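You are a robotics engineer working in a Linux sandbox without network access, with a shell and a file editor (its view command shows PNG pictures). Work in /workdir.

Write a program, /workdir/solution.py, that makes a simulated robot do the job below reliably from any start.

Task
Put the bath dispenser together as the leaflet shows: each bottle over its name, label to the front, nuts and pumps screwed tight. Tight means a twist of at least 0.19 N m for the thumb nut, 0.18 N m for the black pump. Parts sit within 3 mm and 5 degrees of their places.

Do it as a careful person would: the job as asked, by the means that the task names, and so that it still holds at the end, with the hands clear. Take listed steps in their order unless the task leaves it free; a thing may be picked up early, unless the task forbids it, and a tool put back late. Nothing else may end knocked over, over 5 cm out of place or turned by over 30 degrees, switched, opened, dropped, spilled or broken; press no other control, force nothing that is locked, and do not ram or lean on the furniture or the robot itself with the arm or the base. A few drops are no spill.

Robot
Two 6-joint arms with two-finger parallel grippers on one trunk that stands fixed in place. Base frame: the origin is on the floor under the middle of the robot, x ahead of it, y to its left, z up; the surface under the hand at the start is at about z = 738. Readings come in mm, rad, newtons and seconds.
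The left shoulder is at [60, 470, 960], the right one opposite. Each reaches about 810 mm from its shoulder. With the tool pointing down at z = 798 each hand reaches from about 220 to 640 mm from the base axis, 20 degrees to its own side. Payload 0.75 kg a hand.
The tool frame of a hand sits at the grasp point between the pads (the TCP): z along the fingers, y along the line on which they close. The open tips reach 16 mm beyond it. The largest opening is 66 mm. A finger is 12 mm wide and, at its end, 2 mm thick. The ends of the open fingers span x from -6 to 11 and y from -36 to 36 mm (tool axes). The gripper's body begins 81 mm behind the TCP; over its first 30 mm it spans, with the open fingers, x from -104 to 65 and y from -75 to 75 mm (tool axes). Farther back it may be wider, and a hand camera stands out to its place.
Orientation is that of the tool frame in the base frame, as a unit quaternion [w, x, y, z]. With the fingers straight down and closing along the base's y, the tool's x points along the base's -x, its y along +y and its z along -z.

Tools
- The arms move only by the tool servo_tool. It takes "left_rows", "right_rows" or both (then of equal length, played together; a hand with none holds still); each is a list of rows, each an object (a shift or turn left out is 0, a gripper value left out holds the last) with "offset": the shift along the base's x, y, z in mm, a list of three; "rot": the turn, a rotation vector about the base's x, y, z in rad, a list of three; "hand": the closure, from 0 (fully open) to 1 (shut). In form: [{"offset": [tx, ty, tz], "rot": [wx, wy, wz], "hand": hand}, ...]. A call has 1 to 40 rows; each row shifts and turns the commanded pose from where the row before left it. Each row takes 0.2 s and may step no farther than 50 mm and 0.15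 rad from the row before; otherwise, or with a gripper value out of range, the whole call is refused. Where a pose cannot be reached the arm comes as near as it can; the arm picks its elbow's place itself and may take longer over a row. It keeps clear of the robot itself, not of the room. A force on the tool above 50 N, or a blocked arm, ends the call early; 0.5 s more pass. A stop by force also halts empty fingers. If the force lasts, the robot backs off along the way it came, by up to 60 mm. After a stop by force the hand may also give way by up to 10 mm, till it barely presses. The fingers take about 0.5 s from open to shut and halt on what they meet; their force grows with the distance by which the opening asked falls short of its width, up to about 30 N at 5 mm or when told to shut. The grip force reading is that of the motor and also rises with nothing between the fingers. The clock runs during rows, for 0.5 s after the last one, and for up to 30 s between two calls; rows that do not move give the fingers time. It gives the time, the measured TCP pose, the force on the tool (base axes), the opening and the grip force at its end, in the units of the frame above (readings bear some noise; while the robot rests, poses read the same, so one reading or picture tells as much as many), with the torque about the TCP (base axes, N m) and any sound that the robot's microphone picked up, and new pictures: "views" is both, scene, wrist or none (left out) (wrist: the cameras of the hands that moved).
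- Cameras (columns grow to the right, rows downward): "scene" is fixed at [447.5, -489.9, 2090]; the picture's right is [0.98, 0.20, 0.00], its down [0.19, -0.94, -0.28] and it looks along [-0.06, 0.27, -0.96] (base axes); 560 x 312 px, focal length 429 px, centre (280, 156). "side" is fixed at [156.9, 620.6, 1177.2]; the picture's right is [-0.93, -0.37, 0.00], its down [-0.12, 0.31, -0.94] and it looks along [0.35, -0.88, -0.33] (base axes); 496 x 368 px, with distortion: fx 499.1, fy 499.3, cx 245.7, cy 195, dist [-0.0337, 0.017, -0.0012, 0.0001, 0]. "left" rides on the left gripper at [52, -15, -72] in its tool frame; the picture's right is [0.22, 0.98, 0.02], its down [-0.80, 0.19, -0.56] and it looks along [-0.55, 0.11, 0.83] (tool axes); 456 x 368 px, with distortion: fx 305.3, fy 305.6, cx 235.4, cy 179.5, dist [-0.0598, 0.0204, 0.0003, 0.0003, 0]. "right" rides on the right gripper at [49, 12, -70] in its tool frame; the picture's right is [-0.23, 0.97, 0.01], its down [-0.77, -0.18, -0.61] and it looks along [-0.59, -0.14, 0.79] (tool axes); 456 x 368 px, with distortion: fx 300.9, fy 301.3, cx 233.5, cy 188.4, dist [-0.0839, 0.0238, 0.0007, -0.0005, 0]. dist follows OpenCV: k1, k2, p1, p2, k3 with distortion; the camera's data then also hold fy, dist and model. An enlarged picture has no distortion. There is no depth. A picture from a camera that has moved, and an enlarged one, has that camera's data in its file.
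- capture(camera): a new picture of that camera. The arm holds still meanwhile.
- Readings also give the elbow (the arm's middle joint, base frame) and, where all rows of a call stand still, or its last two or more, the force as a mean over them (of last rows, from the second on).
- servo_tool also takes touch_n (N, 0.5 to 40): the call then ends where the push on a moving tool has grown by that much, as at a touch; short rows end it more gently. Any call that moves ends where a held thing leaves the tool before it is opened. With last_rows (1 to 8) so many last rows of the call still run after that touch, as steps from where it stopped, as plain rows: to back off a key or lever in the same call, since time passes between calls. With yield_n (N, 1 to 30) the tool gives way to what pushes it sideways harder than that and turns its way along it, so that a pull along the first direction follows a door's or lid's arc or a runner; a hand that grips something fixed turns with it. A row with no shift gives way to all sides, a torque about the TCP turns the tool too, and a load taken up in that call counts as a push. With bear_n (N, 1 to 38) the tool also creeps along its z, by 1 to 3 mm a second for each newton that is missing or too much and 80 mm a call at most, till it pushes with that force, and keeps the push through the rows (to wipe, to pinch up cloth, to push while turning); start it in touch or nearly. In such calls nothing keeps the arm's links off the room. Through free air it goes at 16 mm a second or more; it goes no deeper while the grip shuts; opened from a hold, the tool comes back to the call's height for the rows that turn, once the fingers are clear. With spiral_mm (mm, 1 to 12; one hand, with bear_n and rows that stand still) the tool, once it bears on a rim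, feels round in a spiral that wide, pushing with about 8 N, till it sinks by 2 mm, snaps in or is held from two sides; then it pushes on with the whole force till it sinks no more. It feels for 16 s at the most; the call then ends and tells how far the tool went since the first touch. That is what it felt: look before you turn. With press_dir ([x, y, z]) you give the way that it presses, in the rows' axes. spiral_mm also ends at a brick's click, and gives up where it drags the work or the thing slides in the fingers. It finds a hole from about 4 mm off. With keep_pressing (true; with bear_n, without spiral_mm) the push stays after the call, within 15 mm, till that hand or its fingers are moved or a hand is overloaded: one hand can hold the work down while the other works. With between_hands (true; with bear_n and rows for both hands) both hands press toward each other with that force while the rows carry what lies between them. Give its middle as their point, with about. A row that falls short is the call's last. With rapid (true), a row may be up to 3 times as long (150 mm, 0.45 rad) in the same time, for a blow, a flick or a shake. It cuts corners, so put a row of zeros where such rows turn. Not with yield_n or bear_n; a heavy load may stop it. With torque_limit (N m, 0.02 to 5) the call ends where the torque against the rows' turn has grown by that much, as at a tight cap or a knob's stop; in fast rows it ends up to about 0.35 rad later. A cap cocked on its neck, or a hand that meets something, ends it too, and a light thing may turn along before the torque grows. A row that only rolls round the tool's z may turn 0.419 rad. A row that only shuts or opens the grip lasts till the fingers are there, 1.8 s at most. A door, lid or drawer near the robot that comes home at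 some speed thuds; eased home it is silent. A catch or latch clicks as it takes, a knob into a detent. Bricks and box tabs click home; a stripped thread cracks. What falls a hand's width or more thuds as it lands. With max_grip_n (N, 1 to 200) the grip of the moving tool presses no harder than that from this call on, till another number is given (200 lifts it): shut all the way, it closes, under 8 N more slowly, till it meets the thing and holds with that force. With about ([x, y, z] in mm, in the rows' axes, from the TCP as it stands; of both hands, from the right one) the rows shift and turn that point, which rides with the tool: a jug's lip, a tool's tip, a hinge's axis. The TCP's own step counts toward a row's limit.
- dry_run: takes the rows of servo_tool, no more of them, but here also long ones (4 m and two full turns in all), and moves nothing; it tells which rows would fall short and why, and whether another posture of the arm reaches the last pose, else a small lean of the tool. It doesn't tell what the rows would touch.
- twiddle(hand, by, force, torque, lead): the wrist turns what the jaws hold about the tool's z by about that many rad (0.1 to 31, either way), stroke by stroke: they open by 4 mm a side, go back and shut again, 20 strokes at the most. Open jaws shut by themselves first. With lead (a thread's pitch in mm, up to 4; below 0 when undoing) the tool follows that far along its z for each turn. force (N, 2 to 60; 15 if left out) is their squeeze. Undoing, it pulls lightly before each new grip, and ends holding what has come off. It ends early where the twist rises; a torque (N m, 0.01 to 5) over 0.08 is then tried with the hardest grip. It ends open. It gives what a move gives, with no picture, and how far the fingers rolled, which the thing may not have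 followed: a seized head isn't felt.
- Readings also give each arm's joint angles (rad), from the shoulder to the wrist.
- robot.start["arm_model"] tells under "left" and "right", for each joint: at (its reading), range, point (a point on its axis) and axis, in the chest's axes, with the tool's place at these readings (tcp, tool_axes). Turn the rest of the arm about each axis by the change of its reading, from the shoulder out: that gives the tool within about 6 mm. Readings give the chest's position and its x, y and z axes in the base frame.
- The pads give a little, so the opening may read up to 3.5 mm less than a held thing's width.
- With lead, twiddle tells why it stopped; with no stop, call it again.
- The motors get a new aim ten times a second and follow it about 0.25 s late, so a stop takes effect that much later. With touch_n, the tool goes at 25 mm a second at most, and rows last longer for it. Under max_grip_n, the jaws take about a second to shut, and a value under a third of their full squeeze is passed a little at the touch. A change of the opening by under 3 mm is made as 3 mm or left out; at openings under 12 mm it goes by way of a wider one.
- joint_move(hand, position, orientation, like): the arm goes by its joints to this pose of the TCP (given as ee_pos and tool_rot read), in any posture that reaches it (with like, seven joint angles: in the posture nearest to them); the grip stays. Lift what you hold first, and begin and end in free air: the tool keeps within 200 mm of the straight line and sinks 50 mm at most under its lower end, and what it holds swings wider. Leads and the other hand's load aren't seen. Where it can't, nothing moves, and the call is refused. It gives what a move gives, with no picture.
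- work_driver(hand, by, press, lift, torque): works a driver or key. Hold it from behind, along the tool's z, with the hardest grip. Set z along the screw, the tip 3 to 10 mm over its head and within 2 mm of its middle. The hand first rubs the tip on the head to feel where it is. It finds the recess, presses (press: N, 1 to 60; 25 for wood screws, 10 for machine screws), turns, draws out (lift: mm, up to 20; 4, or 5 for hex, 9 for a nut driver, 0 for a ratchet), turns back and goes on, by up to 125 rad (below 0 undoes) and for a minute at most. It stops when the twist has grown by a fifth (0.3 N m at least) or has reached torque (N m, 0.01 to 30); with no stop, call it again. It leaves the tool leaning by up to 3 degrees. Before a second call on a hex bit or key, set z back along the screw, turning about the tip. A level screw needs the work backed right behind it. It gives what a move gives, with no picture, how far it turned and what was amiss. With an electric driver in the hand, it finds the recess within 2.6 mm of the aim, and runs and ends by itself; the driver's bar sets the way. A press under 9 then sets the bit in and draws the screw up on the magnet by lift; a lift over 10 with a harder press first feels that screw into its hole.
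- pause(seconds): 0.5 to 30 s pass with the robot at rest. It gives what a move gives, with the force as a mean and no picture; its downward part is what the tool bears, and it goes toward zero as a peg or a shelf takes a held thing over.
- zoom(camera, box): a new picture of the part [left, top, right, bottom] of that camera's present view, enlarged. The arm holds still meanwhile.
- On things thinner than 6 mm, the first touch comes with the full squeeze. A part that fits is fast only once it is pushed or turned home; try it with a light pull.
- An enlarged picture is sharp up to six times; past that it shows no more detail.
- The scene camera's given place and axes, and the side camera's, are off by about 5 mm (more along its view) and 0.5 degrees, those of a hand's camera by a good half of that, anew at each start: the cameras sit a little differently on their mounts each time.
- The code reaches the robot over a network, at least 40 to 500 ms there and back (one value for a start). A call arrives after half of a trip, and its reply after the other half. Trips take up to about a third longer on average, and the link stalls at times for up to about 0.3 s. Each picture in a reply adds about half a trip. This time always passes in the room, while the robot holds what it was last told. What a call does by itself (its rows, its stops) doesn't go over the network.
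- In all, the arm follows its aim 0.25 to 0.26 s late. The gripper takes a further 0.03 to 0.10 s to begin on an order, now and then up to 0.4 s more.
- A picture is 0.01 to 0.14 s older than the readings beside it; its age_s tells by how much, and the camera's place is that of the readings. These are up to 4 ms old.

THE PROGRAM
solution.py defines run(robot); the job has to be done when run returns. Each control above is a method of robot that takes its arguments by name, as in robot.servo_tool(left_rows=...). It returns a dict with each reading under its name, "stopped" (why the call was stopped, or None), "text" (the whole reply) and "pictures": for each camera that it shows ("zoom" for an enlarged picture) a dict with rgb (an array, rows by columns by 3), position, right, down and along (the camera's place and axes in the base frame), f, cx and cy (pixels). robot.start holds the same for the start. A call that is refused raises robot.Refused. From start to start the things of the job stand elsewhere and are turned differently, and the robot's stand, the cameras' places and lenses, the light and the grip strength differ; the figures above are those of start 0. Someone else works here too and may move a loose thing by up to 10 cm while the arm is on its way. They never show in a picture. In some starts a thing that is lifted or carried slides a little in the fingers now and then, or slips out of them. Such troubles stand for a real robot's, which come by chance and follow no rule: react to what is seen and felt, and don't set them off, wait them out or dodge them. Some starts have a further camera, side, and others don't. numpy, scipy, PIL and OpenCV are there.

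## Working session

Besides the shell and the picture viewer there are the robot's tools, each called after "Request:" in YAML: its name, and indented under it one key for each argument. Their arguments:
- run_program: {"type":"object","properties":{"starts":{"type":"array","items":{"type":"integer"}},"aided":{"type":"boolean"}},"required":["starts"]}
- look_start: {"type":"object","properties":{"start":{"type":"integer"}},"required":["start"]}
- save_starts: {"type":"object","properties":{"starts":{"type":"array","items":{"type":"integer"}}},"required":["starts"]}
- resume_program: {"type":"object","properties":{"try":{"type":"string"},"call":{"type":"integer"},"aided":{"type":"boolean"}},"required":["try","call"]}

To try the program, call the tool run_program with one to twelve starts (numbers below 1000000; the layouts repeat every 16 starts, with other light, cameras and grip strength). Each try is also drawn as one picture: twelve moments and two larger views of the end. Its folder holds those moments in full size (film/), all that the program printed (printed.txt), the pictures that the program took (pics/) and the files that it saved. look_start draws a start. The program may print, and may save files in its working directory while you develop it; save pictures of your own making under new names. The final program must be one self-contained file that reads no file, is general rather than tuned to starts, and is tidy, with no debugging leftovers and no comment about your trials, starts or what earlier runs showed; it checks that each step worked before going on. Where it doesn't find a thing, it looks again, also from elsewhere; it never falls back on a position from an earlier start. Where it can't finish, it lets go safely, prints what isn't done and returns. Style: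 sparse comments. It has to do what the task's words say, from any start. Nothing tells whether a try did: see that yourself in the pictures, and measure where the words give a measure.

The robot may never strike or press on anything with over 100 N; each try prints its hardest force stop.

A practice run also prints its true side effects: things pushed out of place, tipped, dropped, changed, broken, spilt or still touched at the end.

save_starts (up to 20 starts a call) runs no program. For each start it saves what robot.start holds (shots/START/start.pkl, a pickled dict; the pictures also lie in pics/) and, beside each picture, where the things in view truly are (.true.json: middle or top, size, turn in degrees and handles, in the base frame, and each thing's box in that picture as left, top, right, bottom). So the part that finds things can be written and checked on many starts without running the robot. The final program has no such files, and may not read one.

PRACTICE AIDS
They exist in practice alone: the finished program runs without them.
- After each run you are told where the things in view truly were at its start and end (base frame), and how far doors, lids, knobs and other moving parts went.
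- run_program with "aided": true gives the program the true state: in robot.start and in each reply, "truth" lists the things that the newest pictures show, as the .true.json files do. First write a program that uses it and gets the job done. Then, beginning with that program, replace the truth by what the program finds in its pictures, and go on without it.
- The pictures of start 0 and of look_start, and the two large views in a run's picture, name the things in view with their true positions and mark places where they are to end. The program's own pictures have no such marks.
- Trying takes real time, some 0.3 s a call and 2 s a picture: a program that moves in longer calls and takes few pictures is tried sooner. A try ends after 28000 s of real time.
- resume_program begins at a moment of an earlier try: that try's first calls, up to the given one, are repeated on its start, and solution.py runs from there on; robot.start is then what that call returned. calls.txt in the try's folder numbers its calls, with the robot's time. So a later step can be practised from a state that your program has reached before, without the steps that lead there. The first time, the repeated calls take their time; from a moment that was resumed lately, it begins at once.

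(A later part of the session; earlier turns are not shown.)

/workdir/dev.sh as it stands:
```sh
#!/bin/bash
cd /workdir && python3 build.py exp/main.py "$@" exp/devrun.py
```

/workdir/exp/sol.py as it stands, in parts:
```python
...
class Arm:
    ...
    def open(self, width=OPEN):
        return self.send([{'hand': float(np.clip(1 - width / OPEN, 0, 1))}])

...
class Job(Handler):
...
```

```bash
cd /workdir && cat src/h_cell.py src/i_hand.py; cat exp/main.py exp/devrun.py; cat tmp/mk13.py
```

```text
# ---------------------------------------------------------------- looking and handling

# bearing and radius of the wrist, height, lean, side lean and turn of the tool
SURVEY = [(0.0, 330, 1000, 0, 0, 0.9), (0.1, 520, 960, 0, 0, 2.0), (0.6, 560, 955, -0.3, 0, 2.6),
          (1.0, 420, 990, 0, 0.35, 1.3), (1.05, 540, 955, 0.4, 0, 0.7), (0.7, 330, 955, 0.5, 0, 0),
          (0.75, 520, 1010, 0, -0.35, 0), (1.1, 520, 955, 0.3, 0, -0.5), (0.9, 560, 955, 0, 0, -1.4),
          (0.5, 540, 965, -0.3, 0, -2.6), (0.35, 440, 955, 0, 0.35, -1.7), (0.2, 330, 960, 0.35, -0.3, -0.7)]


class Cell(Planner):
    def __init__(self, robot):
        super().__init__()
        self.robot, self.scene = robot, View(robot.start['pictures']['scene'])
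        self.arms = {name: Arm(self, name) for name in ('left', 'right')}

    def area(self):
        grid = np.meshgrid(np.arange(215, 800, 15), np.arange(-600, 540, 15), self.table + np.array([0, 160]))
        return np.stack(grid, -1).reshape(-1, 3)

    def park(self, arm):
        """Swings the arm out to where it hides the least of the table."""
        def shown(q):
            view = View(self.robot.start['pictures']['scene'])
            view.cover_balls(arm.bulk(q))
            return view.shows(self.area()).mean() - 0.05 * abs(q[0]) + 0.05 * q[1]

        rest = max((np.array([-out * arm.side, lift, 1.5 - lift, 0, 1.5, 0])
                    for out in (1.2, 1.55, 1.85) for lift in (-0.1, -0.5)), key=shown)
        if np.abs(arm.q - rest).max() > 0.15:
            arm.go(self.route(arm, arm.kin.tool(rest)), 1.5)

    def travel(self, arm, T):
        for other in self.arms.values():
            if other is not arm:
                self.park(other)
        path = arm.held and self.low_route(arm, T)
        trace('LOW', path and len(path)) if arm.held else 0  #D
        arm.go(path or self.route(arm, T), 0.6 if arm.held else 1.0)

    def scene_part(self, box):
        view = View(self.robot.zoom(camera='scene', box=box.tolist())['pictures']['zoom'])
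        view.T = self.scene.T
        for arm in self.arms.values():
            view.cover_balls(arm.bulk(arm.q))
        return view

    def from_above(self, points):
        return self.scene_part(self.scene.box_around(points, 25))

    def overview(self):
        for arm in self.arms.values():
            self.park(arm)
        size = np.array(self.scene.valid.shape[::-1])
        tile = size / min(6, self.scene.depth(np.array([500, -50, self.table])) / self.scene.f)
        uv = self.scene.pixels(self.area())[self.scene.shows(self.area())]
        corners = np.clip(uv.min(0) + np.unique((uv - uv.min(0)) // (tile - 3), axis=0) * (tile - 3), 0, size - tile)
        return stitched([self.scene_part(np.r_[corner, np.minimum(corner + tile, size)]) for corner in corners])

    def view_of(self, thing, points, facing):
        """A hand picture of some points of a thing, as nearly from the given side as can be, or None."""
        others, middle, best = self.besides(thing), points.mean(0), (0.15, None, None)
        nearest = np.clip(np.ptp(points, axis=0).max(), 180, 270)
        for arm, distance, aside, above in itertools.product(
                self.arms.values(), nearest + np.array([0, 70, 150]), np.linspace(-1.2, 1.2, 9), (0.6, 0.8, 1.0, 1.2)):
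            way = level(heading(facing) + aside) * np.cos(above) + Z * np.sin(above)
            worth = way @ unit(facing) * (nearest / distance) ** 0.5
            R = tool_axes(heading(-way), PI / 2 - above - 0.6)
            R = rot(aligning(R @ arm.lens[:3, 2], -unit(way - 0.12 * Z))) @ R
            eye = middle + distance * way
            T = pose(eye - R @ arm.lens[:3, 3], R)
            if worth > best[0] and arm.solve(T, 0.06) is not None and self.room(arm.body(arm.solve(T), OPEN), self.things) > 30:
                worth *= (1 - np.any([t.hides(points, eye, 1) for t in others], 0).mean()) ** 4
                best = max(best, (worth, arm, T), key=lambda option: option[0])
        _, arm, T = best
        if arm is None:
            return None
        self.travel(arm, T)
        arm.open()
        return arm.picture(points, 25)

    def calibrate(self):
        """Looks at the table from many postures; returns the hands' pictures."""
        calibration, views = Calibration(self.overview(), self.arms), []
        for arm in self.arms.values():
            matched = 0
            for bearing, radius, z, lean, side, turn in SURVEY:
                R = tool_axes((bearing - turn) * arm.side, lean, side * arm.side)
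                spot = arm.kin.shoulder + level(bearing * arm.side) * radius + R[:, 2] * HAND
                arm.go(self.crossing(arm, arm.q, arm.kin.joints(pose(np.r_[spot[:2], z], R))), 1.4)
                arm.send([{}])
                views.append(arm.picture())
                matched += calibration.add(views[-1])
            self.park(arm)
            if matched < 6:
                raise Failed(f'the {arm.name} arm could not be calibrated')
        calibration.solve()
        self.scene.T, self.table = calibration.scene, calibration.table
        for view in views:
            view.T = self.arms[view.name].kin.camera(view.q, view.given)
        return views
# ---------------------------------------------------------------- handling parts

PLATE_ENDS = (-STUD_X, 0, 0), (STUD_X, 0, 0)
# For a part and what takes it: the heights above its seat at which it has to pass an edge, and the points that must fit.
ENTRIES = {
    ('bottle', 'stand'): [(SLAB_TOP - FLOOR, [(25, 25, 0), (-25, -25, 0)])],
    ('plate', 'stand'): [(FLOOR + NECK_TOP - POST_TOP, PLATE_ENDS), (STUD_TOP - POST_TOP, PLATE_ENDS)],
    ('nut', 'stand'): [(STUD_TOP - NUT_SET, [(0, 0, 0)])],
    ('pump', 'bottle'): [(NECK_TOP - PUMP_SET + TUBE, [(0, 0, -TUBE)]), (NECK_TOP - PUMP_SET, [(0, 0, 0)])],
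    ('pump', 'block'): [(TUBE, [(0, 0, -TUBE)])]}
PECKS = np.r_[np.zeros((2, 3)), 1.5 * level(np.arange(5) * 0.8 * PI), 3 * level(np.arange(7) * 6 * PI / 7)]
SLIDES, SWINGS = np.arange(3.5, 39, 3.5), np.outer((0.05, 0.12, 0.2, 0.3, 0.42, 0.56), (-1, 1))
LEAD, PACE = dict(nut=1.0, pump=2.8), dict(nut=1.0, pump=0.35)
STILL_LOOSE = dict(nut=NUT_SET - 3.5, pump=FLOOR + PUMP_SET - 2.7)
SNUG, FREE, FIRM, TIGHT = 0.13, 0.17, 0.24, 0.33  # N m as read, with up to 0.14 of friction


class Handler(Cell):
    def host_of(self, part, T):
        """The thing in or on which a part at this pose sits."""
        for kind, (x, y) in ('bottle', (9, 9)), ('stand', (140, 45)), ('block', (115, 35)):
            for thing in self.every(kind):
                u, v, w = np.abs(thing.local(T[:3, 3]))
                if u < x and v < y and w > 8 and (kind != 'bottle' or part.kind == 'pump'):
                    return thing
        return None

    def riders(self, thing):
        loose = self.besides(thing, *[arm.held for arm in self.arms.values()])
        return [rider for t in loose if self.host_of(t, t.T) is thing for rider in [t] + self.riders(t)]

    def locate(self, thing, views, spread=None, guesses=(), pivot=None, least=None, **options):
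        """Corrects the pose of a thing and its riders; tells how well the views show it there or at a guess, 0 if not."""
        best, found, riders = None, 0.0, self.riders(thing)
        if spread is None:
            spread, pivot = (STANDING, None) if tilt_of(thing.T) < 0.008 else (LOOSE, pose(thing.middle()))
            if spread is STANDING and thing.kind == 'bottle':
                spread = UNTURNED
        least = least or (0.33 if thing.kind == 'bottle' else 0.42)
        for T in [thing.T, *guesses]:
            trial = thing.at(T)
            others = self.besides(thing, *riders) + [t.at(T @ inv(thing.T) @ t.T) for t in riders]
            share, count = fit(trial, views, others, spread, pivot, **options)
            trace('  fit', thing.kind, share, count, rel(thing.T, trial.T))  #D
            if count > 25 and share > least:
                best, found, least = trial.T, share, share + (0.065 if T is thing.T else 0.02)
            if least > 0.8:
                break
        trace('locate', thing.kind, found, 'LOST' if best is None else rel(thing.T, best))  #D
        if found:
            for rider in riders:
                rider.T = best @ inv(thing.T) @ rider.T
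            thing.T = best
        return found

    def look(self, arm, thing, margin=12, **options):
        points = thing.surface()
        views = [arm.picture(points, margin), self.from_above(points)]
        found = self.locate(thing, views, **options)
        if found and thing.kind == 'bottle':
            thing.signs = thing.signs + label_signs(thing, views, self.besides(thing))
        return found

    def look_at_load(self, arm):
        """Sees how the part sits in the fingers, where it may have slid or swung down."""
        part, before, pivot = arm.held, arm.held.T, arm.T @ pose((PAD_X, 0, TIP - 3))

        def slipped(slides, swings, ways=(-Z,)):
            poses = [turned(shifted(before, slide * way), swing * pivot[:3, 1], pivot[:3, 3])
                     for slide, swing, way in itertools.product(slides, swings, ways)]
            return [T for T in poses if part.at(T).distance(pivot[None, :3, 3]) < (9 if part.kind == 'bottle' else 4)]

        guesses = slipped(SLIDES, [0]) + slipped([0], SWINGS.flat)
        found = self.look(arm, part, spread=IN_HAND, pivot=pivot, sides=0.3, guesses=guesses)
        if found < 0.55:
            guesses = slipped((0, *SLIDES[1::2]), (0, *SWINGS[1::2].flat), (-Z, pivot[:3, 2]))
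            found += self.look(arm, part, 35, spread=SLIPPED, pivot=pivot, sides=0.3, guesses=guesses, reaches=WIDE,
                               least=max(found + 0.09, 0.45))
        if not found:
            raise Failed(f'the {part.kind} does not sit well in the fingers')
        arm.grip = inv(arm.T) @ part.T

    def look_at_host(self, arm, host):
        host = self.stand if host.kind == 'bottle' else host
        pushed = [host.T @ pose(Y * y, rot(Z * by)) for y in range(-16, 17, 8) for by in np.linspace(-0.12, 0.12, 5)]
        found = self.look(arm, host, least=0.3)
        if found < 0.45 and not self.look(arm, host, 30, guesses=pushed, least=0.3):
            raise Failed(f'the {host.kind} has moved')

    def take(self, arm, grasp, part):
        self.travel(arm, backed_off(part.T @ grasp.T))
        arm.open(grasp.opening)
        for _ in range(2):
            if not self.look(arm, part):
                raise Failed(f'the {part.kind} is not where it was')
            T = part.T @ grasp.T
            if arm.T[2, 3] > T[2, 3] + 30:
                arm.slide(backed_off(T, 20))
        arm.settle(backed_off(T, 14 if grasp.in_hole else 8), 2, slack=4)
        if apply(T, fingers(0))[..., 2].min() < self.table + 1.5:
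            arm.settle(arm.raised(T, 4), 1.2, slack=2.5)
            arm.lower(T[2, 3] - 5, 3)
        else:
            arm.settle(T, 1.2)
        arm.shut()
        trace('gripped', part.kind, arm.width, grasp.width, rel(T, arm.T))  #D
        if abs(arm.width + 1.5 - grasp.width) > 5:
            raise Failed(f'the fingers missed the {part.kind}')
        arm.held, arm.grip = part, grasp.grip
        arm.grip[::2, 3] = (inv(arm.T) @ part.T)[::2, 3]

    def drag(self, arm, grasp, spot):
        part, rest, goal = arm.held, self.every('rest')[0], spot @ inv(arm.grip)
        pulled_along, slack = spot @ inv(part.T) @ rest.T, 7 * unit(part.place - spot[:3, 3]) * (grasp.width == 0)
        arm.held = part if grasp.width else None
        arm.slide(shifted(goal, Z * (grasp.width > 0)), 0.15)
        T, pivot = arm.T @ arm.grip, arm.T[:3, 3]
        self.let_go(arm)
        part.T = pose(np.r_[T[:2, 3], spot[2, 3]] + slack, rot(Z * yaw_of(T)))
        if not self.look(arm, part, guesses=[turned(part.T, Z * by, pivot) for by in np.linspace(-0.14, 0.14, 8)]):
            raise Failed('the plate did not follow')
        self.look(arm, rest, guesses=[pulled_along], least=0.3)

    def lift(self, arm, grasp):
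        part, floor = arm.held, arm.T[2, 3]
        for _ in range(3):
            if part.kind == 'bottle' and arm.strain(arm.T):
                trace('HAUL', arm.strain(arm.T), self.haul(arm))  #D
                arm.slide(shifted(arm.T, self.haul(arm) + 4 * Z), 0.3)
            top = shifted(arm.T, Z * (floor + grasp.lift + 2 - arm.T[2, 3]))
            arm.slide(top, 0.3)
            if part.kind != 'bottle':
                break
            weight = np.clip(arm.weigh(), part.weight, min(1.3 * part.weight, HEAVIEST))
            trace('WEIGHT', arm.weigh(), weight, arm.T[2, 3] - floor)  #D
            for bottle in self.every('bottle'):
                bottle.weight = weight
            if arm.T[2, 3] > floor + 0.53 * grasp.lift:
                break
            arm.play[1] += arm.kin.joints(top)[1] - arm.q[1]
        self.look_at_load(arm)

    def peck(self, arm, T, height, points):
        """Lowers the load past an edge that it meets at T; tells whether it went by, and else lifts it off again."""
        part, passed = arm.held, False
        with contextlib.suppress(Blocked):
            arm.settle(arm.raised(T, 6), 0.8, apply(arm.grip, np.array(points) * part.scale), 2.5)
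            passed = arm.lower(T[2, 3] - min(height / 2, 4))
            if not passed and part.kind == 'pump' and height < TUBE and arm.T[2, 3] < T[2, 3] + 4:
                passed = arm.stir(T[2, 3] - 2.5) and arm.lower(T[2, 3] - 5.5, 6)
        trace('PECK', part.kind, height, passed, rel(T @ arm.grip, part.T))  #D
        if not passed:
            arm.slide(arm.spared(shifted(arm.T, 9 * Z)), 0.25)
        return passed

    def put(self, arm, grasp, spot):
        part, host = arm.held, self.host_of(arm.held, spot)
        entries = ENTRIES.get((part.kind, host.kind), []) if host else []
        seat = inv(host.T) @ spot if host else spot

        def tool(height):
            T = self.holding(arm, shifted(host.T @ seat if host else seat, Z * height))
            if T is None and host:
                raise Failed(f'the {part.kind} cannot be set down as it is held')
            return shifted(spot @ inv(grasp.grip), Z * height) if T is None else T

        self.travel(arm, tool(grasp.lift + 4))
        for height, points in entries:
            for aside in PECKS:
                self.look_at_load(arm)
                self.look_at_host(arm, host)
                if self.peck(arm, shifted(tool(height * part.scale), aside * (2.5 if height >= TUBE else 1)), height, points):
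                    break
            else:
                raise Failed(f'the {part.kind} does not go in')
            if height > TUBE:
                arm.slide(tool((height - TUBE + 14) * part.scale), 0.25)
        if entries:
            if arm.T[2, 3] > tool(8)[2, 3]:
                arm.slide(arm.spared(tool(4)), 0.2)
        else:
            self.look_at_load(arm)
            arm.settle(arm.raised(tool(0), 14), 3, slack=4)
        arm.lower(tool(0)[2, 3] - 12, 6)
        trace('SEATED', part.kind, rel(tool(0) @ arm.grip, part.T))  #D
        resting = host.T @ seat if host else shifted(spot, (part.middle() - part.at(spot).middle()) * (X + Y))
        self.let_go(arm)
        caught, part.T = [part.T] * int(part.place[2] > resting[2, 3] + 3), resting
        if not self.look(arm, part, guesses=caught):
            raise Failed(f'the {part.kind} did not stay as it was put')

    def let_go(self, arm):
        arm.follow([arm.q])
        arm.held = None
        arm.open(opening_for(arm.width))
        arm.slide(backed_off(arm.T))

    def look_at_thread(self, arm, part, spot, views):
        """Finds a seated nut or pump anew, and the stand with it if that has shifted."""
        views = views + [arm.picture(part.core())]
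        spread = np.array([3, 3, 1, 0.0005, 0.0005, 0.2 * (part.kind == 'pump'), 0])
        found = self.locate(part, views, spread)
        if not found or norm((self.stand.local(part.place) - spot)[:2]) > 2.5:
            seen = part.T
            self.look_at_host(arm, self.stand)
            part.T = seen if found else shifted(seen, (self.stand.point(spot) - seen[:3, 3]) * (X + Y))
            if not found and not self.look(arm, part, spread=spread):
                raise Failed(f'the {part.kind} has left its thread')

    def grip_round(self, arm, part, yaw, lean):
        """Takes a new grip on a seated nut or pump, from just above it; tells whether the fingers hold it well."""
        grasp = round_grasp(part, yaw, lean)
        T = pose(part.place) @ grasp.T
        if not round_grasp(part, yaw - yaw_of(part.T), lean).spares(part):
            return False
        if arm.T[2, 3] > T[2, 3] + 20:
            arm.settle(backed_off(T), 3, slack=6)
            arm.slide(backed_off(T, 5), 0.7)
        arm.settle(T, slack=1.2 if part.kind == 'nut' else 2)
        arm.shut()
        return abs(arm.width + 1.5 - grasp.width) < 4

    def stand_yaw(self, centre):
        guesses = [turned(self.stand.T, -Z * by, centre) for by in (0.03, 0.06, 0.1)]
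        self.locate(self.stand, [self.from_above(self.stand.surface())], guesses=guesses, least=0.3)
        return yaw_of(self.stand.T)

    def stroke(self, arm, part, span, feeling, home):
        """Turns the gripped part clockwise, in one go or step by step, and keeps it from creeping away from home.
        Returns the angle and the greatest twist, which counts for more if it turned the whole stand."""
        start, before, centre, twist = arm.kin.tool(arm.q), part.T, part.place, 0.0
        pull = unit((home - centre) * (X + Y)) * np.clip(0.4 * norm((home - centre)[:2]) - 1, 0, 2.5)

        def screwed(T, angle):
            return shifted(turned(T, -Z * angle, centre), -Z * LEAD[part.kind] * angle / (2 * PI))

        path = [arm.kin.joints(shifted(screwed(start, share * span), share * pull - Z))
                for share in np.linspace(0, 1, int(span / 0.08) + 2)[1:]]
        felt = []  #D
        if feeling:
            unturned = self.stand_yaw(centre)
            for row in arm.steps(path, 0.7 * PACE[part.kind]):
                stop, twist = arm.send([row])['stopped'], max(twist, arm.twist())
                felt.append(arm.twist())  #D
                if stop or twist > TIGHT:
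                    break
                if twist > FREE and wrap(unturned - self.stand_yaw(centre)) > 0.045:
                    twist += TIGHT - FIRM
                    trace('STAND TURNS', np.degrees(unturned - yaw_of(self.stand.T)))  #D
                    break
        else:
            stop = arm.follow(path, PACE[part.kind], torque_limit=SNUG)['stopped']
            twist = FIRM if stop else arm.twist()
        angle = wrap(yaw_of(start @ inv(arm.T)) - span / 2) + span / 2
        trace('stroke', part.kind, arm.name, '%.0f of %.0f' % (np.degrees(angle), np.degrees(span)), int(feeling), bool(stop), 'tw', arm.twist(), 'w', arm.width, 'z', self.stand.local(centre)[2], ' '.join('%.0f' % (100 * t) for t in felt))  #D
        part.T = screwed(before, angle)
        return angle, twist

    def screw(self, part, spot):
        """Runs the part down in long strokes, then tightens it in short ones while feeling the twist.
        Where the fingers slip early, or the part still looks high, it takes more strokes to be sure."""
        sweeps, opening, home = self.sweeps(part), round_grasp(part, 0, 0).opening, part.place
        arm, last, ended, views = None, None, 0.0, []
        feeling, sure, total, misses = False, 0.0, 0.0, 0
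        for count in range(80):
            sweep, yaws = self.short_stroke(part, sweeps, last, count % 3 - 1) if feeling else self.long_stroke(part, sweeps, arm)
            if part.kind == 'nut' and sweep is last:
                back = np.linspace(ended, yaws[0], int(abs(ended - yaws[0]) / 0.1) + 2)
                arm.go([arm.kin.joints(pose(part.place + 5 * Z) @ round_grasp(part, yaw, sweep.lean).T) for yaw in back], 2)
            else:
                if arm:
                    arm.slide(backed_off(arm.T), 0.7)
                arm, last = sweep.arm, sweep
                self.travel(arm, backed_off(pose(part.place) @ round_grasp(part, yaws[0], sweep.lean).T))
                if abs(arm.width - opening) > 3:
                    arm.open(opening)
            self.look_at_thread(arm, part, spot, views)
            if self.grip_round(arm, part, yaws[0], sweep.lean):
                angle, twist = self.stroke(arm, part, yaws[0] - yaws[-1], feeling, home)
                down = self.stand.local(part.place)[2] < STILL_LOOSE[part.kind]
                gain = np.interp(twist, (FREE, FIRM, TIGHT), (0.1, 0.35, 1)) * (1 if down else 0.3)
                sure, feeling = (sure + gain) * (feeling and twist > FREE), twist > FREE
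            else:
                angle, misses = 0.0, misses + 1
                trace('MISS', part.kind, arm.width)  #D
            arm.open(opening)
            total, ended = total + angle, yaws[0] - angle
            if sure >= 1 or misses > 3 or total * LEAD[part.kind] > 2 * PI * 10:
                break
            views = [arm.picture(part.core())]
        arm.slide(backed_off(arm.T))
        trace('SCREWED', part.kind, sure, total / 2 / PI, self.stand.local(part.place))  #D
        if sure < 1:
            raise Failed(f'the {part.kind} does not get tight')
main=run
class Rec:
    def __init__(s,robot): s.r=robot; s.start=robot.start; s.log=[]; s.tag=''; s.Refused=robot.Refused; s.t=0
    def __getattr__(s,name):
        def f(**k):
            r=getattr(s.r,name)(**k); s.t=r.get('t',s.t); s.last=r
            s.log.append(dict(n=len(s.log)+1,name=name,tag=s.tag,args=k,r={a:b for a,b in r.items() if a!='pictures'},pics={a:{c:d for c,d in b.items() if c!='rgb'} for a,b in r.get('pictures',{}).items()}))
            if name!='zoom':
                extra=[l for l in r['text'].splitlines() if not l.startswith(('t:','left_','right_','chest','stops so far','stopped in','left joints','right joints'))]
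                if extra or r['stopped']: trace('  !!',r['stopped'],'|',' / '.join(extra)[:300])
            return r
        return f
REC=None
def trace(*a):
    TRACE.append('%d %.0f '%(len(REC.log),REC.t)+' '.join(str(np.round(x,2)) if isinstance(x,(float,np.ndarray)) else str(x) for x in a))
def from_truth(tr,k):
    out=[]
    for t in tr:
        kind=t['name'].split()[-1]
        if kind not in SHAPES: continue
        a=np.radians(t['yaw']); T=pose(np.r_[t['centre'][:2],t['foot_top_z'][0]],rot(Z*a))
        if kind=='pump': T=T@pose([0,7.8*k,TUBE*k],rot(-Z*PI/2))
        o=Thing(kind,T,k); o.name=t['name']; out.append(o)
    return out
def spy(p,size=60,word=None,cam=None):
    P=REC.start['pictures']; cam=cam or ('side' if 'side' in P else 'scene')
    r=REC.zoom(camera=cam,box=View(P[cam]).box_around(np.array([p]),size).tolist())
    n=sum(bool(e['pics']) for e in REC.log)
    trace('  spy pic#%d'%n,[(t['name'][-8:],t['centre'],t['yaw'],t['tilt'],t['foot_top_z']) for t in r.get('truth',[]) if word and word in t['name'] and norm((t['centre']-p)[:2])<40])
def run(robot):
    global REC
    REC=robot=Rec(robot); t0=time.time()
    try: main(robot)
    except Exception: trace(traceback.format_exc()); print(traceback.format_exc()[-300:])
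    finally:
        pickle.dump(robot.log,open('log.pkl','wb')); open('trace.txt','w').write('\n'.join(TRACE)+'\n'); print('real',round(time.time()-t0))
def rel(a,b):
    d=inv(a)@b; return np.r_[d[:3,3],np.degrees(rotvec(d))].round(1)
FITS=[]; VIEWS={}; _vi=View.__init__
def _vi2(s,data,arm=None): _vi(s,data,arm); s.n=len(REC.log) if REC else 0
View.__init__=_vi2
_fit=fit
def fit(thing,views,others,spread,pivot=None,*a,**k):
    T=thing.T; r=_fit(thing,views,others,spread,pivot,*a,**k)
    if len(views)<5 and views[0].valid.size<4e5 and len(a)==0:
        FITS.append(dict(n=len(REC.log),kind=thing.kind,T0=T,T=thing.T,k=thing.scale,others=[(o.kind,o.T) for o in others],spread=spread,pivot=pivot,kw=k,r=r,views=[v.n for v in views]))
        for v in views: VIEWS[v.n]=dict(T=v.T,name=v.name,valid=np.packbits(v.valid))
    return r
_run=run
def run(robot):
    try: _run(robot)
    finally: pickle.dump((FITS,VIEWS),open('fits.pkl','wb'))
NOTES=[]
def note(part,T,lead,views,others):
    tr=[t for e in REC.log[-12:] for t in e['r'].get('truth',[]) if t['name'].endswith(part.kind)]
    tr=min(tr,key=lambda t:norm(t['centre']-part.at(T).middle())) if tr else None
    trace('  TRUE',tr and (tr['centre'],tr['tilt'],tr['foot_top_z']))
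    NOTES.append(dict(n=len(REC.log),kind=part.kind,k=part.scale,hue=part.hue,T=T,lead=[t.T for t in lead],truth=tr,others=[(o.kind,o.T,o.scale) for o in others],views=[(v.n,v.name,v.T,np.packbits(v.valid)) for v in views]))
    pickle.dump(NOTES,open('notes.pkl','wb'))
# harness for resume: mk13.py rundir  -> exp/e13.py
import sys,pickle,numpy as np
e=pickle.load(open(f'/workdir/runs/{sys.argv[1]}/notes.pkl','rb'))[-1]
data=[(k,T.round(4).tolist(),float(s)) for k,T,s in e['others']+[(e['kind'],e['T'],e['k'])]]
open('/workdir/exp/e13.py','w').write('DATA=%r\n'%data+'''
def assemble(self):
    self.calibrate(); self.reference=o=self.overview()
    self.things=[Thing(k,pose(np.array(T)[:3,3],Rotation.from_matrix(np.array(T)[:3,:3]).as_matrix()),s) for k,T,s in DATA]; self.stand=self.things[0]
    for t in self.things: t.hue=hue_of(t,o)
    self.done=self.every('bottle')
    self.install(self.every('plate')[0],(0,0,POST_TOP))
Job.assemble=assemble
_release=Job.release
def release(self):
    _release(self)
    if len(self.mishaps)==2 and not hasattr(self,'gave'): self.gave=1; raise SystemError('GIVEUP')
Job.release=release
''')
```

```bash
cd /workdir && cat src/j_job.py; cat build.py
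```

```text
# ---------------------------------------------------------------- the job

ORDER = ['bottle'] * 3 + ['plate'] + ['nut'] * 2 + ['pump'] * 3


class Job(Handler):
    def __init__(self, robot):
        super().__init__(robot)
        self.stand, self.reference, self.done = None, None, []

    def survey(self):
        """Finds everything; returns the bottles in the order of their name tags."""
        views = self.calibrate()
        self.reference = overview = self.overview()
        self.things = find_all(overview, views, self.table)
        self.stand, bottles = self.things[0], self.every('bottle')
        if self.stand.T[0, 1] < 0:
            self.stand.T = self.stand.T @ pose(R=rot(Z * PI))
        self.holes = [self.every('block')[0].local(pump.place) for pump in self.every('pump')]
        for thing in self.things:
            thing.hue = hue_of(thing, overview)
        for bottle in bottles:
            bottle.signs = label_signs(bottle, [overview] + views, self.besides(bottle))
        return [bottles[i] for i in assign([self.tag(x, views) for x in (-PITCH, 0, PITCH)], [t.hue for t in bottles])]

    def front_view(self, thing, T, middle, half):
        corners = middle + np.array([[u, 0, v] for u in (-1, 0, 1) for v in (-1, 0, 1)]) * half
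        return self.view_of(thing, thing.at(T).point(corners), -T[:3, 1])

    def tag(self, x, views):
        for _ in range(2):
            found = tag_hues(self.stand, x, filter(None, views), self.besides(self.stand))
            if found:
                return np.median(found, axis=0)
            views = [self.front_view(self.stand, self.stand.T, (x, -46, 25), (24, 0, 12))]
        return np.full(3, np.nan)

    def face(self, bottle, surely):
        """Turns the bottle's frame so that the label is its front; looks at its sides while in doubt."""
        unseen = [0, 1, 2, 3]
        while unseen and (surely or np.diff(np.sort(bottle.signs))[-1] < 0.25):
            quarter = max(unseen, key=lambda i: bottle.signs[i])
            unseen.remove(quarter)
            view = self.front_view(bottle, bottle.T @ pose(R=rot(Z * quarter * PI / 2)), (0, -25, 66), (14, 0, 28))
            if view:
                self.locate(bottle, [view, self.from_above(bottle.surface())])
                signs = label_signs(bottle, [view], self.besides(bottle))
                bottle.signs = np.clip(bottle.signs, -1, 1) + signs
                surely = surely and signs[quarter] < 0
            trace('face', quarter, bool(view), bottle.signs)  #D
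        quarter = int(bottle.signs.argmax())
        bottle.T, bottle.signs = bottle.T @ pose(R=rot(Z * quarter * PI / 2)), np.roll(bottle.signs, -quarter)

    def searches(self, part, overview):
        """Views in which to seek a part, the parts of them that count, and the heights at which it may be."""
        last_seen = part.place
        yield overview, changed(self.reference, overview, [part.surface(), part.at(part.noted).surface()]), (0, 12, 40, 80, 120)
        yield overview, overview, (0, 120)
        patch = np.array([[x, y, self.table + 5] for x in range(-120, 121, 40) for y in range(-120, 121, 40)])
        for spot in sorted(itertools.product((330, 560), range(-440, 441, 220), (0,)), key=lambda p: norm(p - last_seen))[:6]:
            for side in -1, 1:
                view = self.view_of(part, patch + spot, np.array([-0.1, 0.4 * side, 1]))
                if view:
                    yield view, view, (0, 40)

    def examine(self, tracker, view, lead, shown=4):
        """Looks closely at the first poses of a lead; returns the rating of the best pose there, and that pose."""
        part, believed = tracker.part, tracker.part.T
        part.T, points = lead[0].T, np.concatenate([thing.core()[::9] for thing in lead[:shown]])
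        views = [view, *filter(None, [self.view_of(part, points, np.array([-0.5, side, 1])) for side in (-0.6, 0.6)])]
        part.T = believed
        rating, T = tracker.settled(lead, views) if len(views) > 1 else (0.0, believed)
        trace('REFOUND', part.kind, rating, len(views), part.at(T).middle(), np.degrees(tilt_of(T)), tracker.gap(part.at(T))); note(part, T, lead, views, tracker.others)  #D
        if rating > 0.35 and np.ptp([thing.middle() for thing in lead[:shown]], axis=0).max() > np.ptp(part.core(), axis=0).max():
            closer = self.examine(tracker, view, [part.at(T)] + lead, 1)
            return closer if closer[0] else (rating, T)
        return rating, T

    def seek(self, part, overview, others):
        """Finds a part that may have moved or fallen, and makes sure of its pose from close by."""
        tracker, best = Tracker(part, others, self.table), (0.0, part.T)
        if self.host_of(part, part.T) and tracker.gap(part) < 3:
            best = self.examine(tracker, overview, [part.at(part.T)])
        for stage, (view, searched, heights) in enumerate(self.searches(part, overview)):
            for lead in itertools.islice(tracker.leads(view, searched, heights), 3 if view is overview else 1):
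                if best[0] < 0.5:
                    best = max(best, self.examine(tracker, view, lead), key=lambda pair: pair[0])
            if best[0] > max(0.47 - 0.025 * stage, 0.37):
                part.T, part.signs = best[1], np.zeros(4)
                return
        raise Failed(f'the {part.kind} cannot be found')

    def track(self, host, overview):
        """Finds the stand or the block after a push, by its own outline or by that of the plate on it."""
        finder, guesses = Finder(overview, self.table), []
        for mark in [host] + [t for t in self.riders(host) if t.kind == 'plate']:
            variants = [mark.at(pose(Z * mark.place[2], rot(Z * by) @ mark.T[:3, :3])) for by in np.arange(-1, 1, 0.025)]
            found = finder.search(variants, 12, lambda t: norm(t.place - mark.place) < 130)
            guesses += [t.T @ inv(mark.T) @ host.T for _, t in found]
        if not self.locate(host, [overview], guesses=guesses, least=0.25) and host is self.stand:
            raise Failed('the stand cannot be found')

    def refresh(self, suspect=None):
        """Checks from above that the loose things are where they were, and finds those that are not."""
        def strayed(thing):
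            now, before = thing.at(thing.T), thing.at(thing.T)
            (share, count), (former, _) = [fit(t, [view], self.besides(thing), STANDING)
                                           for t, view in ((now, overview), (before, self.reference))]
            trace('check', thing.kind, share, former, rel(thing.T, now.T))  #D
            return count > 25 and (share < max(0.75 * former, 0.22) or norm(now.surface() - thing.surface()).max() > 4)

        overview = self.overview()
        for host in self.every('stand') + self.every('block'):
            if suspect or strayed(host):
                self.track(host, overview)
        lost = [t for t in self.besides(*self.done) if t is suspect or t.kind in LIFT and strayed(t)]
        for part in list(lost):
            self.seek(part, overview, self.besides(*lost))
            lost.remove(part)
        self.reference = overview
        for thing in self.things:
            thing.noted, self.farthest = thing.T, max(self.farthest, thing.surface()[:, 0].max())

    def seat(self, spot):
        return pose(self.stand.point(spot), self.stand.T[:3, :3])

    def sits(self, part, spot):
        off = inv(self.seat(spot)) @ part.T
        if part.kind in LEAD:
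            return norm(off[:2, 3]) < dict(nut=10, pump=30)[part.kind] and -10 < off[2, 3] < 2.8 and tilt_of(off) < 0.12
        turn = wrap(yaw_of(off), 2 * PI if part.kind == 'bottle' else PI)
        return norm(off[:3, 3]) < 3 and max(tilt_of(off), abs(turn)) < np.radians(4.5)

    def carry(self, part, way):
        """One leg; after trouble, what is still held goes back to where it came from, or to another safe place."""
        arm, grasp = way.arm, way.grasp
        self.take(arm, grasp, part)
        if not grasp.lift:
            return self.drag(arm, grasp, way.end)
        origin = part.T
        try:
            self.lift(arm, grasp)
            self.put(arm, grasp, self.refuge(arm, way.end))
        except Failed as trouble:
            trace('TROUBLE in carry', trouble)  #D
            if arm.held:
                self.put(arm, grasp, self.refuge(arm, origin))
            raise

    def release(self):
        """Sets down what is still held, in the open if it hangs free, and takes the hands off."""
        for arm in self.arms.values():
            with contextlib.suppress(Failed, self.robot.Refused):
                if arm.held and self.room_with_load(arm, arm.q) > 3:
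                    self.travel(arm, shifted(self.refuge(arm, arm.held.T, True) @ inv(arm.grip), 30 * Z))
            with contextlib.suppress(Failed, self.robot.Refused):
                if arm.held:
                    arm.lower(self.table, 22)
            with contextlib.suppress(Failed, self.robot.Refused):
                if arm.held or arm.T[2, 3] < self.table + 200:
                    self.let_go(arm)

    def bring(self, part, plan):
        """Carries a part till the plan has no further leg; after trouble it looks at everything anew."""
        stale, suspect, self.mishaps = True, None, []
        for _ in range(20):
            way = None
            try:
                if stale:
                    self.refresh(suspect)
                way = plan()
                if way is None:
                    return
                trace('LEG', part.kind, way.arm.name, 'lean', np.degrees(way.grasp.lean), 'w', way.grasp.width, apply(way.grasp.T, (PAD_X, 0, 13)), part.place, way.end[:3, 3], 'tilt', np.degrees([tilt_of(part.T), tilt_of(way.end)]).round(), 'margin', self.margin)  #D
                self.carry(part, way)
                stale = False
            except (Failed, self.robot.Refused, ValueError, cv2.error) as trouble:
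                print('Trying again:', trouble)
                trace('TROUBLE', trouble if isinstance(trouble, Failed) else traceback.format_exc()); spy(part.place, 100)  #D
                self.release()
                stale, suspect, self.mishaps = True, part, self.mishaps + [way]
                if self.mishaps[-5:] == [None] * 5:
                    break
        raise Failed(f'the {part.kind} could not be fitted')

    def make_way(self, nut, part, spot):
        def plan():
            return self.next_leg(nut, None) if self.hemmed_in(nut, part, self.seat(spot)) else None

        if plan():
            self.bring(nut, plan)

    def install(self, part, spot):
        def plan():
            if part.kind == 'bottle':
                self.face(part, self.sits(part, spot))
            if not self.sits(part, spot):
                return self.next_leg(part, self.seat(spot))
            if part.kind in LEAD:
                self.screw(part, spot)

        for nut in self.every('nut') if part.kind not in LEAD else []:
            self.make_way(nut, part, spot)
        self.bring(part, plan)
        self.done.append(part)

    def assemble(self):
        for bottle, x in zip(self.survey(), (-PITCH, 0, PITCH)):
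            self.install(bottle, (x, 0, FLOOR))
        self.install(self.every('plate')[0], (0, 0, POST_TOP))
        for nut, x in zip(sorted(self.every('nut'), key=lambda t: t.place[0]), (-STUD_X, STUD_X)):
            self.install(nut, (x, 0, NUT_SET))
        for pump, x in zip(sorted(self.every('pump'), key=lambda t: t.place[0]), (-PITCH, 0, PITCH)):
            self.install(pump, (x, 0, FLOOR + PUMP_SET))


def run(robot):
    job = Job(robot)
    try:
        job.assemble()
        print('The dispenser is assembled.')
    except Exception as trouble:
        trace(traceback.format_exc())  #D
        print(f'Not done: {trouble}. Still to be fitted:', ', '.join(ORDER[len(job.done):]))
        job.release()
    for arm in job.arms.values():
        with contextlib.suppress(Failed, robot.Refused):
            job.park(arm)
"""usage: build.py [dev files...]; with none, the final program is built."""
import sys,glob,re
final=len(sys.argv)==1
parts=[open(f).read() for f in sorted(glob.glob('/workdir/src/*.py'))]
s='\n\n'.join(p.rstrip('\n')+'\n' for p in parts)
if final:
    s=''.join(l for l in s.splitlines(True) if not l.rstrip().endswith('#D'))
else:
    s+='\n\n'+open('/workdir/exp/dev.py').read()
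    open('/workdir/exp/sol.py','w').write(s)
    for f in sys.argv[1:]:
        if f!='-': s+='\n\n'+open(f).read()
open('/workdir/solution.py','w').write(s)
compile(s,'solution.py','exec')
```

```bash
cd /workdir && ls exp; grep -n "start" src/*.py | grep "robot.start" ; grep -ln "capture" exp/*.py; cat exp/dev.py; cat src/f_arm.py
```

```text
a1.py
a2.py
a3.py
a4.py
a5.py
ba.py
base.py
cal_all.py
dev.py
devrun.py
e10.py
e11.py
e12.py
e13.py
e3.py
e4.py
e5.py
e6.py
e7.py
e8.py
e9.py
gps.py
kin.py
load.py
main.py
off.py
sol.py
src/f_arm.py:34:        start = self.robot.start
src/h_cell.py:13:        self.robot, self.scene = robot, View(robot.start['pictures']['scene'])
src/h_cell.py:23:            view = View(self.robot.start['pictures']['scene'])
import pickle, time, sys, os, traceback
np.set_printoptions(precision=2,suppress=True,linewidth=200)
TRACE=[]
def trace(*a):
    TRACE.append(' '.join(str(np.round(x,2)) if isinstance(x,(float,np.ndarray)) else str(x) for x in a))
def rel(a,b):
    d=inv(a)@b; return np.r_[d[:3,3],np.degrees(rotvec(d))].round(1)
def note(*a): pass
# ---------------------------------------------------------------- one arm

OPEN, TIP, PAD_X, REACH = 66.0, 16.0, 2.5, 595.0
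SHOULDER_JOINT, SHOULDER_STRENGTH = np.eye(6)[1], 12.45  # N m
STIRS = 2, 3.2, 4.4, 5.6, 7, 8.5, 10
FINGER = np.array([[[x, y, z] for x in np.linspace(*xs, 5) for y in ys]
                   for z, xs, ys in ((TIP, (-3, 8), (0, 2)), (-50, (-28, 28), (6, 31)))])


def balls(xs, ys, zs, radius):
    return [[x, y, z, radius] for x in xs for y in ys for z in zs]


HAND_BALLS = np.array(
    balls((-12, 15), np.linspace(-64, 64, 9), (-87,), 14) + balls((0,), (0,), range(-115, -221, -21), 33)
    + balls((-92,), (-12, 12), (-118,), 16) + balls((-70, -45), (-12, 12), (-128,), 16)
    + balls((42, 56), (-14, 0, 14), (-80,), 14))


def fingers(width, shares=(0, 1)):
    one = np.concatenate([FINGER[0] + s * (FINGER[1] - FINGER[0]) for s in shares]) + Y * width / 2
    return np.array([one, one * (1, -1, 1)])


def between(a, b, share):
    return pose(a[:3, 3] + share * (b - a)[:3, 3], rot(share * rotvec(b @ inv(a))) @ a[:3, :3])


class Arm:
    """Moves by true poses, making up for the sag and the friction of the joints."""

    def __init__(self, cell, name):
        self.cell, self.robot, self.name, self.side = cell, cell.robot, name, 1 if name == 'right' else -1
        start = self.robot.start
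        self.kin = Kinematics(SHOULDER * (1, -self.side, 1))
        self.held = self.grip = None
        self.play = np.zeros(6)
        self.read(start)
        self.optics = start['pictures'][name]
        self.lens = inv(self.kin.as_read(self.q)) @ View(self.optics).given

    def read(self, reply):
        angles = np.array(reply[self.name + '_joint angles'])
        self.q = angles[[0, 1, 3, 4, 5, 6]] * [self.side, 1, 1, self.side, 1, self.side]
        self.rounding = reply[self.name + '_ee_pos'] - self.kin.as_read(self.q)[:3, 3]
        self.width = reply[self.name + '_grip_width']
        self.force = np.array(reply[self.name + '_contact_force'])
        self.torque = np.array(reply[self.name + '_ft_torque'])
        if self.held:
            self.held.T = self.T @ self.grip

    @property
    def T(self):
        return shifted(self.kin.tool(self.q), self.rounding)

    def wrist(self, T):
        return T[:3, 3] - HAND * T[:3, 2] - self.kin.base[:3, 3]

    def solve(self, T, margin=0.0):
        """Joint angles for a pose, or None."""
        if norm(self.wrist(T)) > REACH - 50 * margin:
            return None
        q = self.kin.joints(T)
        return q if within_limits(q, margin) else None

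    def midway(self, a, b, share):
        """The tool's pose on the straight way between two postures, turned the way round that the joints allow."""
        A, B, rough = self.kin.tool(a), self.kin.tool(b), (b - a) @ (1, 0, 0, 0, 0, -1)
        turn = rough + wrap(twist_of(B @ inv(A)) - rough)
        T = between(A, turned(B, -Z * turn, B[:3, 3]), share)
        return turned(T, Z * turn * share, T[:3, 3])

    def pulled_in(self, T, reach=REACH):
        wrist = self.wrist(T)
        excess = norm(wrist[:2]) - np.sqrt(max(reach ** 2 - wrist[2] ** 2, 0))
        return shifted(T, -level(heading(wrist)) * max(excess, 0))

    def leaned_in(self, T, reach):
        for _ in range(12):
            wrist = self.wrist(T)
            if norm(wrist) > reach:
                T = turned(T, 0.025 * np.cross(level(heading(wrist)), Z), T[:3, 3])
        return self.pulled_in(T, reach)

    def moment(self, T, load=None):
        """The moment of the arm's weight, and of a load's, about the shoulder."""
        q = self.kin.joints(T)
        far_end = 1.13 * T[:3, 2] + (load.weight * (load.place - self.kin.shoulder) / 1000 if load else 0)
        return 6.86 * np.sin(q[1] + 0.169) + 4.19 * np.sin(q[1] + q[2]) + far_end @ level(q[0])

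    def strain(self, T, load=None):
        """By how much the shoulder may be too weak to rise from this pose with its load."""
        load = load or self.held and self.held.at(T @ self.grip)
        return max(self.moment(T, load) - SHOULDER_STRENGTH, 0.0) if load and load.weight else 0.0

    def weigh(self):
        """The weight of a load that the shoulder has just lifted against its friction."""
        effort = np.cross(self.wrist(self.T), self.force) @ np.cross(Z, level(self.q[0]))
        return (effort - 380 * self.moment(self.T)) / (1.35 * self.lever())

    def spared(self, T):
        """The pose, tipped a little about the load if a strained shoulder would have to rise for it."""
        for _ in range(12 if self.strain(self.T) else 0):
            if self.kin.joints(T)[1] < self.q[1]:
                T = turned(T, 0.004 * np.cross(Z, level(self.q[0])), (T @ self.grip)[:3, 3])
        return T

    def eased(self, path):
        """The path, pulled in so that a strained shoulder only sinks along it."""
        eased = [path[-1]]
        for q in path[-2::-1]:
            while q[1] > eased[-1][1] and self.strain(self.kin.tool(q)):
                q = self.kin.joints(shifted(self.kin.tool(q), -3 * level(q[0])))
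            eased.append(q)
        return eased[::-1]

    def body(self, q, width):
        """Balls (x, y, z, radius) that cover the fingers, the hand and the forearm."""
        T, elbow, wrist = chain(q + self.kin.bent(q))
        pads = fingers(width, (0, 0.06, 0.13, 0.22, 0.33, 0.47, 0.62, 0.8, 1)).reshape(-1, 3)
        centres = np.r_[apply(T, np.r_[pads, HAND_BALLS[:, :3]]), np.linspace(wrist, elbow, 10)]
        return np.c_[apply(self.kin.base, centres), np.r_[np.zeros(len(pads)), HAND_BALLS[:, 3], np.full(10, 30)]]

    def bulk(self, q):
        """Balls that cover the whole arm."""
        body = self.body(q, self.width)
        return np.r_[body, np.linspace(body[-1] + (0, 0, 0, 25), np.r_[self.kin.shoulder, 55], 8)]

    def aim(self, q):
        return q - [0, 0.015 * np.sin(q[1] + BEND) + 0.006, 0.008, 0, 0, 0] + self.play

    def twist(self):
        """The torque against a clockwise turn, by the measure in which the joints' friction shows less."""
        return min(self.torque[2], self.torque @ self.T[:3, 2] / self.T[2, 2])

    def send(self, rows, **options):
        width = self.width
        # A torque limit acts about the axis of a call's first row.
        roll = [{'rot': (0.004 * self.T[:3, 2]).tolist()}] if 'torque_limit' in options else []
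        for first in range(0, len(rows), 39):
            reply = self.robot.servo_tool(**{self.name + '_rows': roll + rows[first:first + 39]}, **options)
            for arm in self.cell.arms.values():
                arm.read(reply)
            if 'out of reach' in reply['text']:
                reply['stopped'] = reply['stopped'] or 'out of reach'
            if reply['stopped']:
                self.play = self.play + self.q - self.aim(self.q)
                break
        if self.held and self.width < 3:
            lost, self.held = self.held, None
            raise Failed(f'the {lost.kind} slipped out of the fingers')
        if self.held and self.width < width - 8:
            raise Failed(f'the {self.held.kind} slid through the fingers')
        return reply

    def rows(self, aims, stride=1):
        poses, rows = [self.kin.as_read(q) for q in aims], []
        for a, b in zip(poses, poses[1:]):
            shift, turn = (b - a)[:3, 3], rotvec(b @ inv(a))
            parts = int(max(norm(shift) / 49, norm(turn) / 0.148) / stride) + 1
            rows += [{'offset': (shift / parts).tolist(), 'rot': (turn / parts).tolist()} for _ in range(parts)]
        return rows

    def steps(self, path, pace):
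        """Rows that go through a list of joint angles, gently at both ends."""
        path = np.array([self.q] + list(path))
        poses = [self.kin.as_read(q) for q in path]
        folding = np.abs(np.diff(path[:, 2])) / np.clip(0.1 * path[1:, 2] - 0.02, 0.03, 0.2)
        run = np.cumsum([0] + [max(norm((b - a)[:3, 3]) / 32, norm(rotvec(b @ inv(a))) / 0.105, fold, 1e-6)
                               for a, b, fold in zip(poses, poses[1:], folding)])
        count = int(np.ceil(run[-1] / pace + np.clip(run[-1] / pace, 1, 2)))
        speeds = np.minimum(3, np.minimum(np.arange(count), np.arange(count)[::-1]) + 1)
        marks = np.cumsum(speeds) / speeds.sum() * run[-1]
        aims, last = [self.aim(self.q)], self.q
        friction = np.array([0.001, 0.00155 * abs(self.moment(poses[-1], self.held)), 0.005, 0.002, 0.002, 0.002])
        for q in np.array([np.interp(marks, run, column) for column in path.T]).T:
            self.play, last = np.clip(self.play + 16 * (q - last), -friction, friction), q
            aims.append(self.aim(q))
        return self.rows(aims, 3 if pace > 1 else 1)

    def follow(self, path, pace=1.0, **options):
        if pace > 1:
            options['rapid'] = True
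        return self.send(self.steps(path, pace), **options)

    def go(self, path, pace):
        """Goes through free air. Friction in the joints can pass for a push, so it goes on slower after a stop."""
        for tried in range(4):
            before = self.T
            if not self.follow(path, pace)['stopped']:
                return
            if tried and norm((self.T - before)[:3, 3]) < 4:
                break
            path, pace = path[np.argmin(norm(path - self.q)):], 0.45 * min(pace, 1)
        raise Failed('the arm was stopped on its way')

    def line(self, a, b):
        count = int(max(norm((b - a)[:3, 3]) / 10, norm(rotvec(b @ inv(a))) / 0.08)) + 1
        return [self.kin.joints(self.pulled_in(between(a, b, (i + 1) / count))) for i in range(count)]

    def slide(self, T, pace=0.4):
        self.go(self.line(self.kin.tool(self.q), shifted(T, -self.rounding)), pace)

    def lever(self):
        return norm((self.T[:3, 3] - self.kin.shoulder)[:2])

    def raised(self, T, by):
        """The pose from which the shoulder alone lowers the tool to T."""
        return self.kin.tool(self.kin.joints(T) - SHOULDER_JOINT * by / self.lever())

    def settle(self, T, tolerance=1.0, points=((PAD_X, 0, TIP),), slack=1.5):
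        """Corrects the pose till the given points of the tool are where T puts them."""
        wanted, owed, rise = T, 0.0, 0.0
        for tried in range(10):
            T, asked = self.spared(wanted), rise
            error = apply(T, points) - apply(self.T, points)
            aside, rise = max(norm(error[:, :2]).max(), 40 * norm(rotvec(T @ inv(self.T)))), error[:, 2].mean()
            trace('settle %.1f %.1f' % (aside, rise))  #D
            if max(aside / tolerance, abs(rise) / slack) < 1 + 0.08 * tried:
                return
            owed = owed - rise if rise < 0.6 * asked < 0 else 0
            if owed > 14:
                self.play[1] += owed / self.lever()
                raise Blocked('something is under the hand')
            self.slide(shifted(T, -Z * rise * (abs(rise) < 0.6 * slack)))

    def lower(self, z, press=9.0):
        """Sinks by the shoulder alone till the tool is at height z or bears on something."""
        owed = 0.0
        while owed < press and self.T[2, 3] > z:
            before = self.T[2, 3]
            step = np.clip(before - z + 1.5, 4, 8)
            self.follow([self.q + SHOULDER_JOINT * step / self.lever()], 0.2)
            owed = max(owed + step - before + self.T[2, 3], 0)
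            trace('lower %.1f owed %.1f' % (self.T[2, 3] - z, owed), self.force)  #D
        self.play[1] += owed / self.lever()
        return self.T[2, 3] <= z

    def stir(self, z):
        """Slides a load that bears on a rim in widening circles, with the shoulder and elbow still, till it sinks to z."""
        start, joints = self.q, np.eye(6)[[0, 3, 4]]
        reach = [((self.kin.tool(start + 1e-3 * joint) - self.kin.tool(start)) @ self.grip)[:2, 3] / 1e-3 for joint in joints]
        for radius in STIRS:
            circle = radius * level(np.linspace(0, 2.2 * PI, 14) + radius)[:, :2] @ np.linalg.pinv(reach) @ joints
            if self.send(self.rows(self.aim(start) + np.r_[0 * circle[:1], circle, 0 * circle[:1]]))['stopped']:
                return False
            trace('stir', radius, self.T[2, 3] - z, (self.T - self.kin.tool(start))[:2, 3])  #D
            if self.T[2, 3] <= z:
                break
        self.play = self.play + start - self.q
        return self.T[2, 3] <= z

    def shut(self):
        self.send([{'hand': 1.0}])

    def open(self, width=OPEN):
        return self.send([{'hand': float(np.clip(1 - width / OPEN, 0, 1))}])

    def picture(self, points=None, margin=12):
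        """An undistorted picture, enlarged to the given points, with the fingers masked."""
        size = np.array(self.optics['rgb'].shape[1::-1], float)
        box = np.r_[0, 0, size]
        if points is not None:
            plain = View(self.optics)
            plain.T = self.T @ self.kin.mount @ self.lens
            box = plain.box_around(points, margin)
        view = View(self.robot.zoom(camera=self.name, box=box.tolist())['pictures']['zoom'], self)
        view.T = self.kin.camera(self.q, view.given)
        for finger in fingers(self.width - 2, (-0.015, 1)):
            view.cover(apply(self.T, finger))
        return view
```

```bash
cd /workdir && cat >> tmp/mk13.py <<'EOF'
open('/workdir/exp/e13.py','a').write('''
_init=Job.__init__
def init(self,robot):
    pics={}
    for c in ('scene','left','right'): pics.update(robot.capture(camera=c)['pictures'])
    robot.start=dict(robot.pause(seconds=0.5),pictures=pics)
    _init(self,robot)
Job.__init__=init
''')
EOF
python3 tmp/mk13.py 031_start138 && ./dev.sh exp/e13.py
```

```text
(no output)
```

Request:
resume_program:
  try: "031_start138"
  call: 444
  aided: true

```text
start 138: the program ran to its end; ended at 1550 s after 498 calls; force stops 0; side effects: none; picture: runs/033_start138/film.png
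truly, at the start (base frame, mm): shampoo bottle middle [460.0, 174.0, 803.0], turned -77.0 degrees; conditioner bottle middle [568.0, 252.0, 803.0], turned -51.0 degrees; body wash bottle middle [353.0, 199.0, 803.0], turned -23.0 degrees; locking plate middle [616.0, 42.0, 748.0], turned -92.0 degrees; thumb nut middle [401.0, -204.0, 741.0], turned -92.0 degrees; thumb nut middle [642.0, -172.0, 741.0], turned -111.0 degrees; black pump middle [424.0, -391.0, 819.0], turned 26.0 degrees; black pump middle [496.0, -357.0, 819.0], turned 26.0 degrees; black pump middle [567.0, -322.0, 819.0], turned 26.0 degrees; pump block middle [492.0, -349.0, 788.0], turned -64.0 degrees; slate dispenser stand middle [482.0, -32.0, 804.0], turned -86.0 degrees
truly, at the end (base frame, mm): shampoo bottle middle [475.0, 44.0, 817.0], turned -86.0 degrees; conditioner bottle middle [480.0, -33.0, 817.0], turned -86.0 degrees; body wash bottle middle [485.0, -109.0, 817.0], turned -87.0 degrees; locking plate middle [674.0, -49.0, 735.0], turned -127.0 degrees; thumb nut middle [401.0, -204.0, 741.0], turned -92.0 degrees; thumb nut middle [642.0, -172.0, 741.0], turned -111.0 degrees; black pump middle [424.0, -391.0, 819.0], turned 26.0 degrees; black pump middle [496.0, -357.0, 819.0], turned 26.0 degrees; black pump middle [567.0, -322.0, 819.0], turned 26.0 degrees
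Not done: the plate could not be fitted. Still to be fitted: plate, nut, nut, pump, pump, pump
real 491
```

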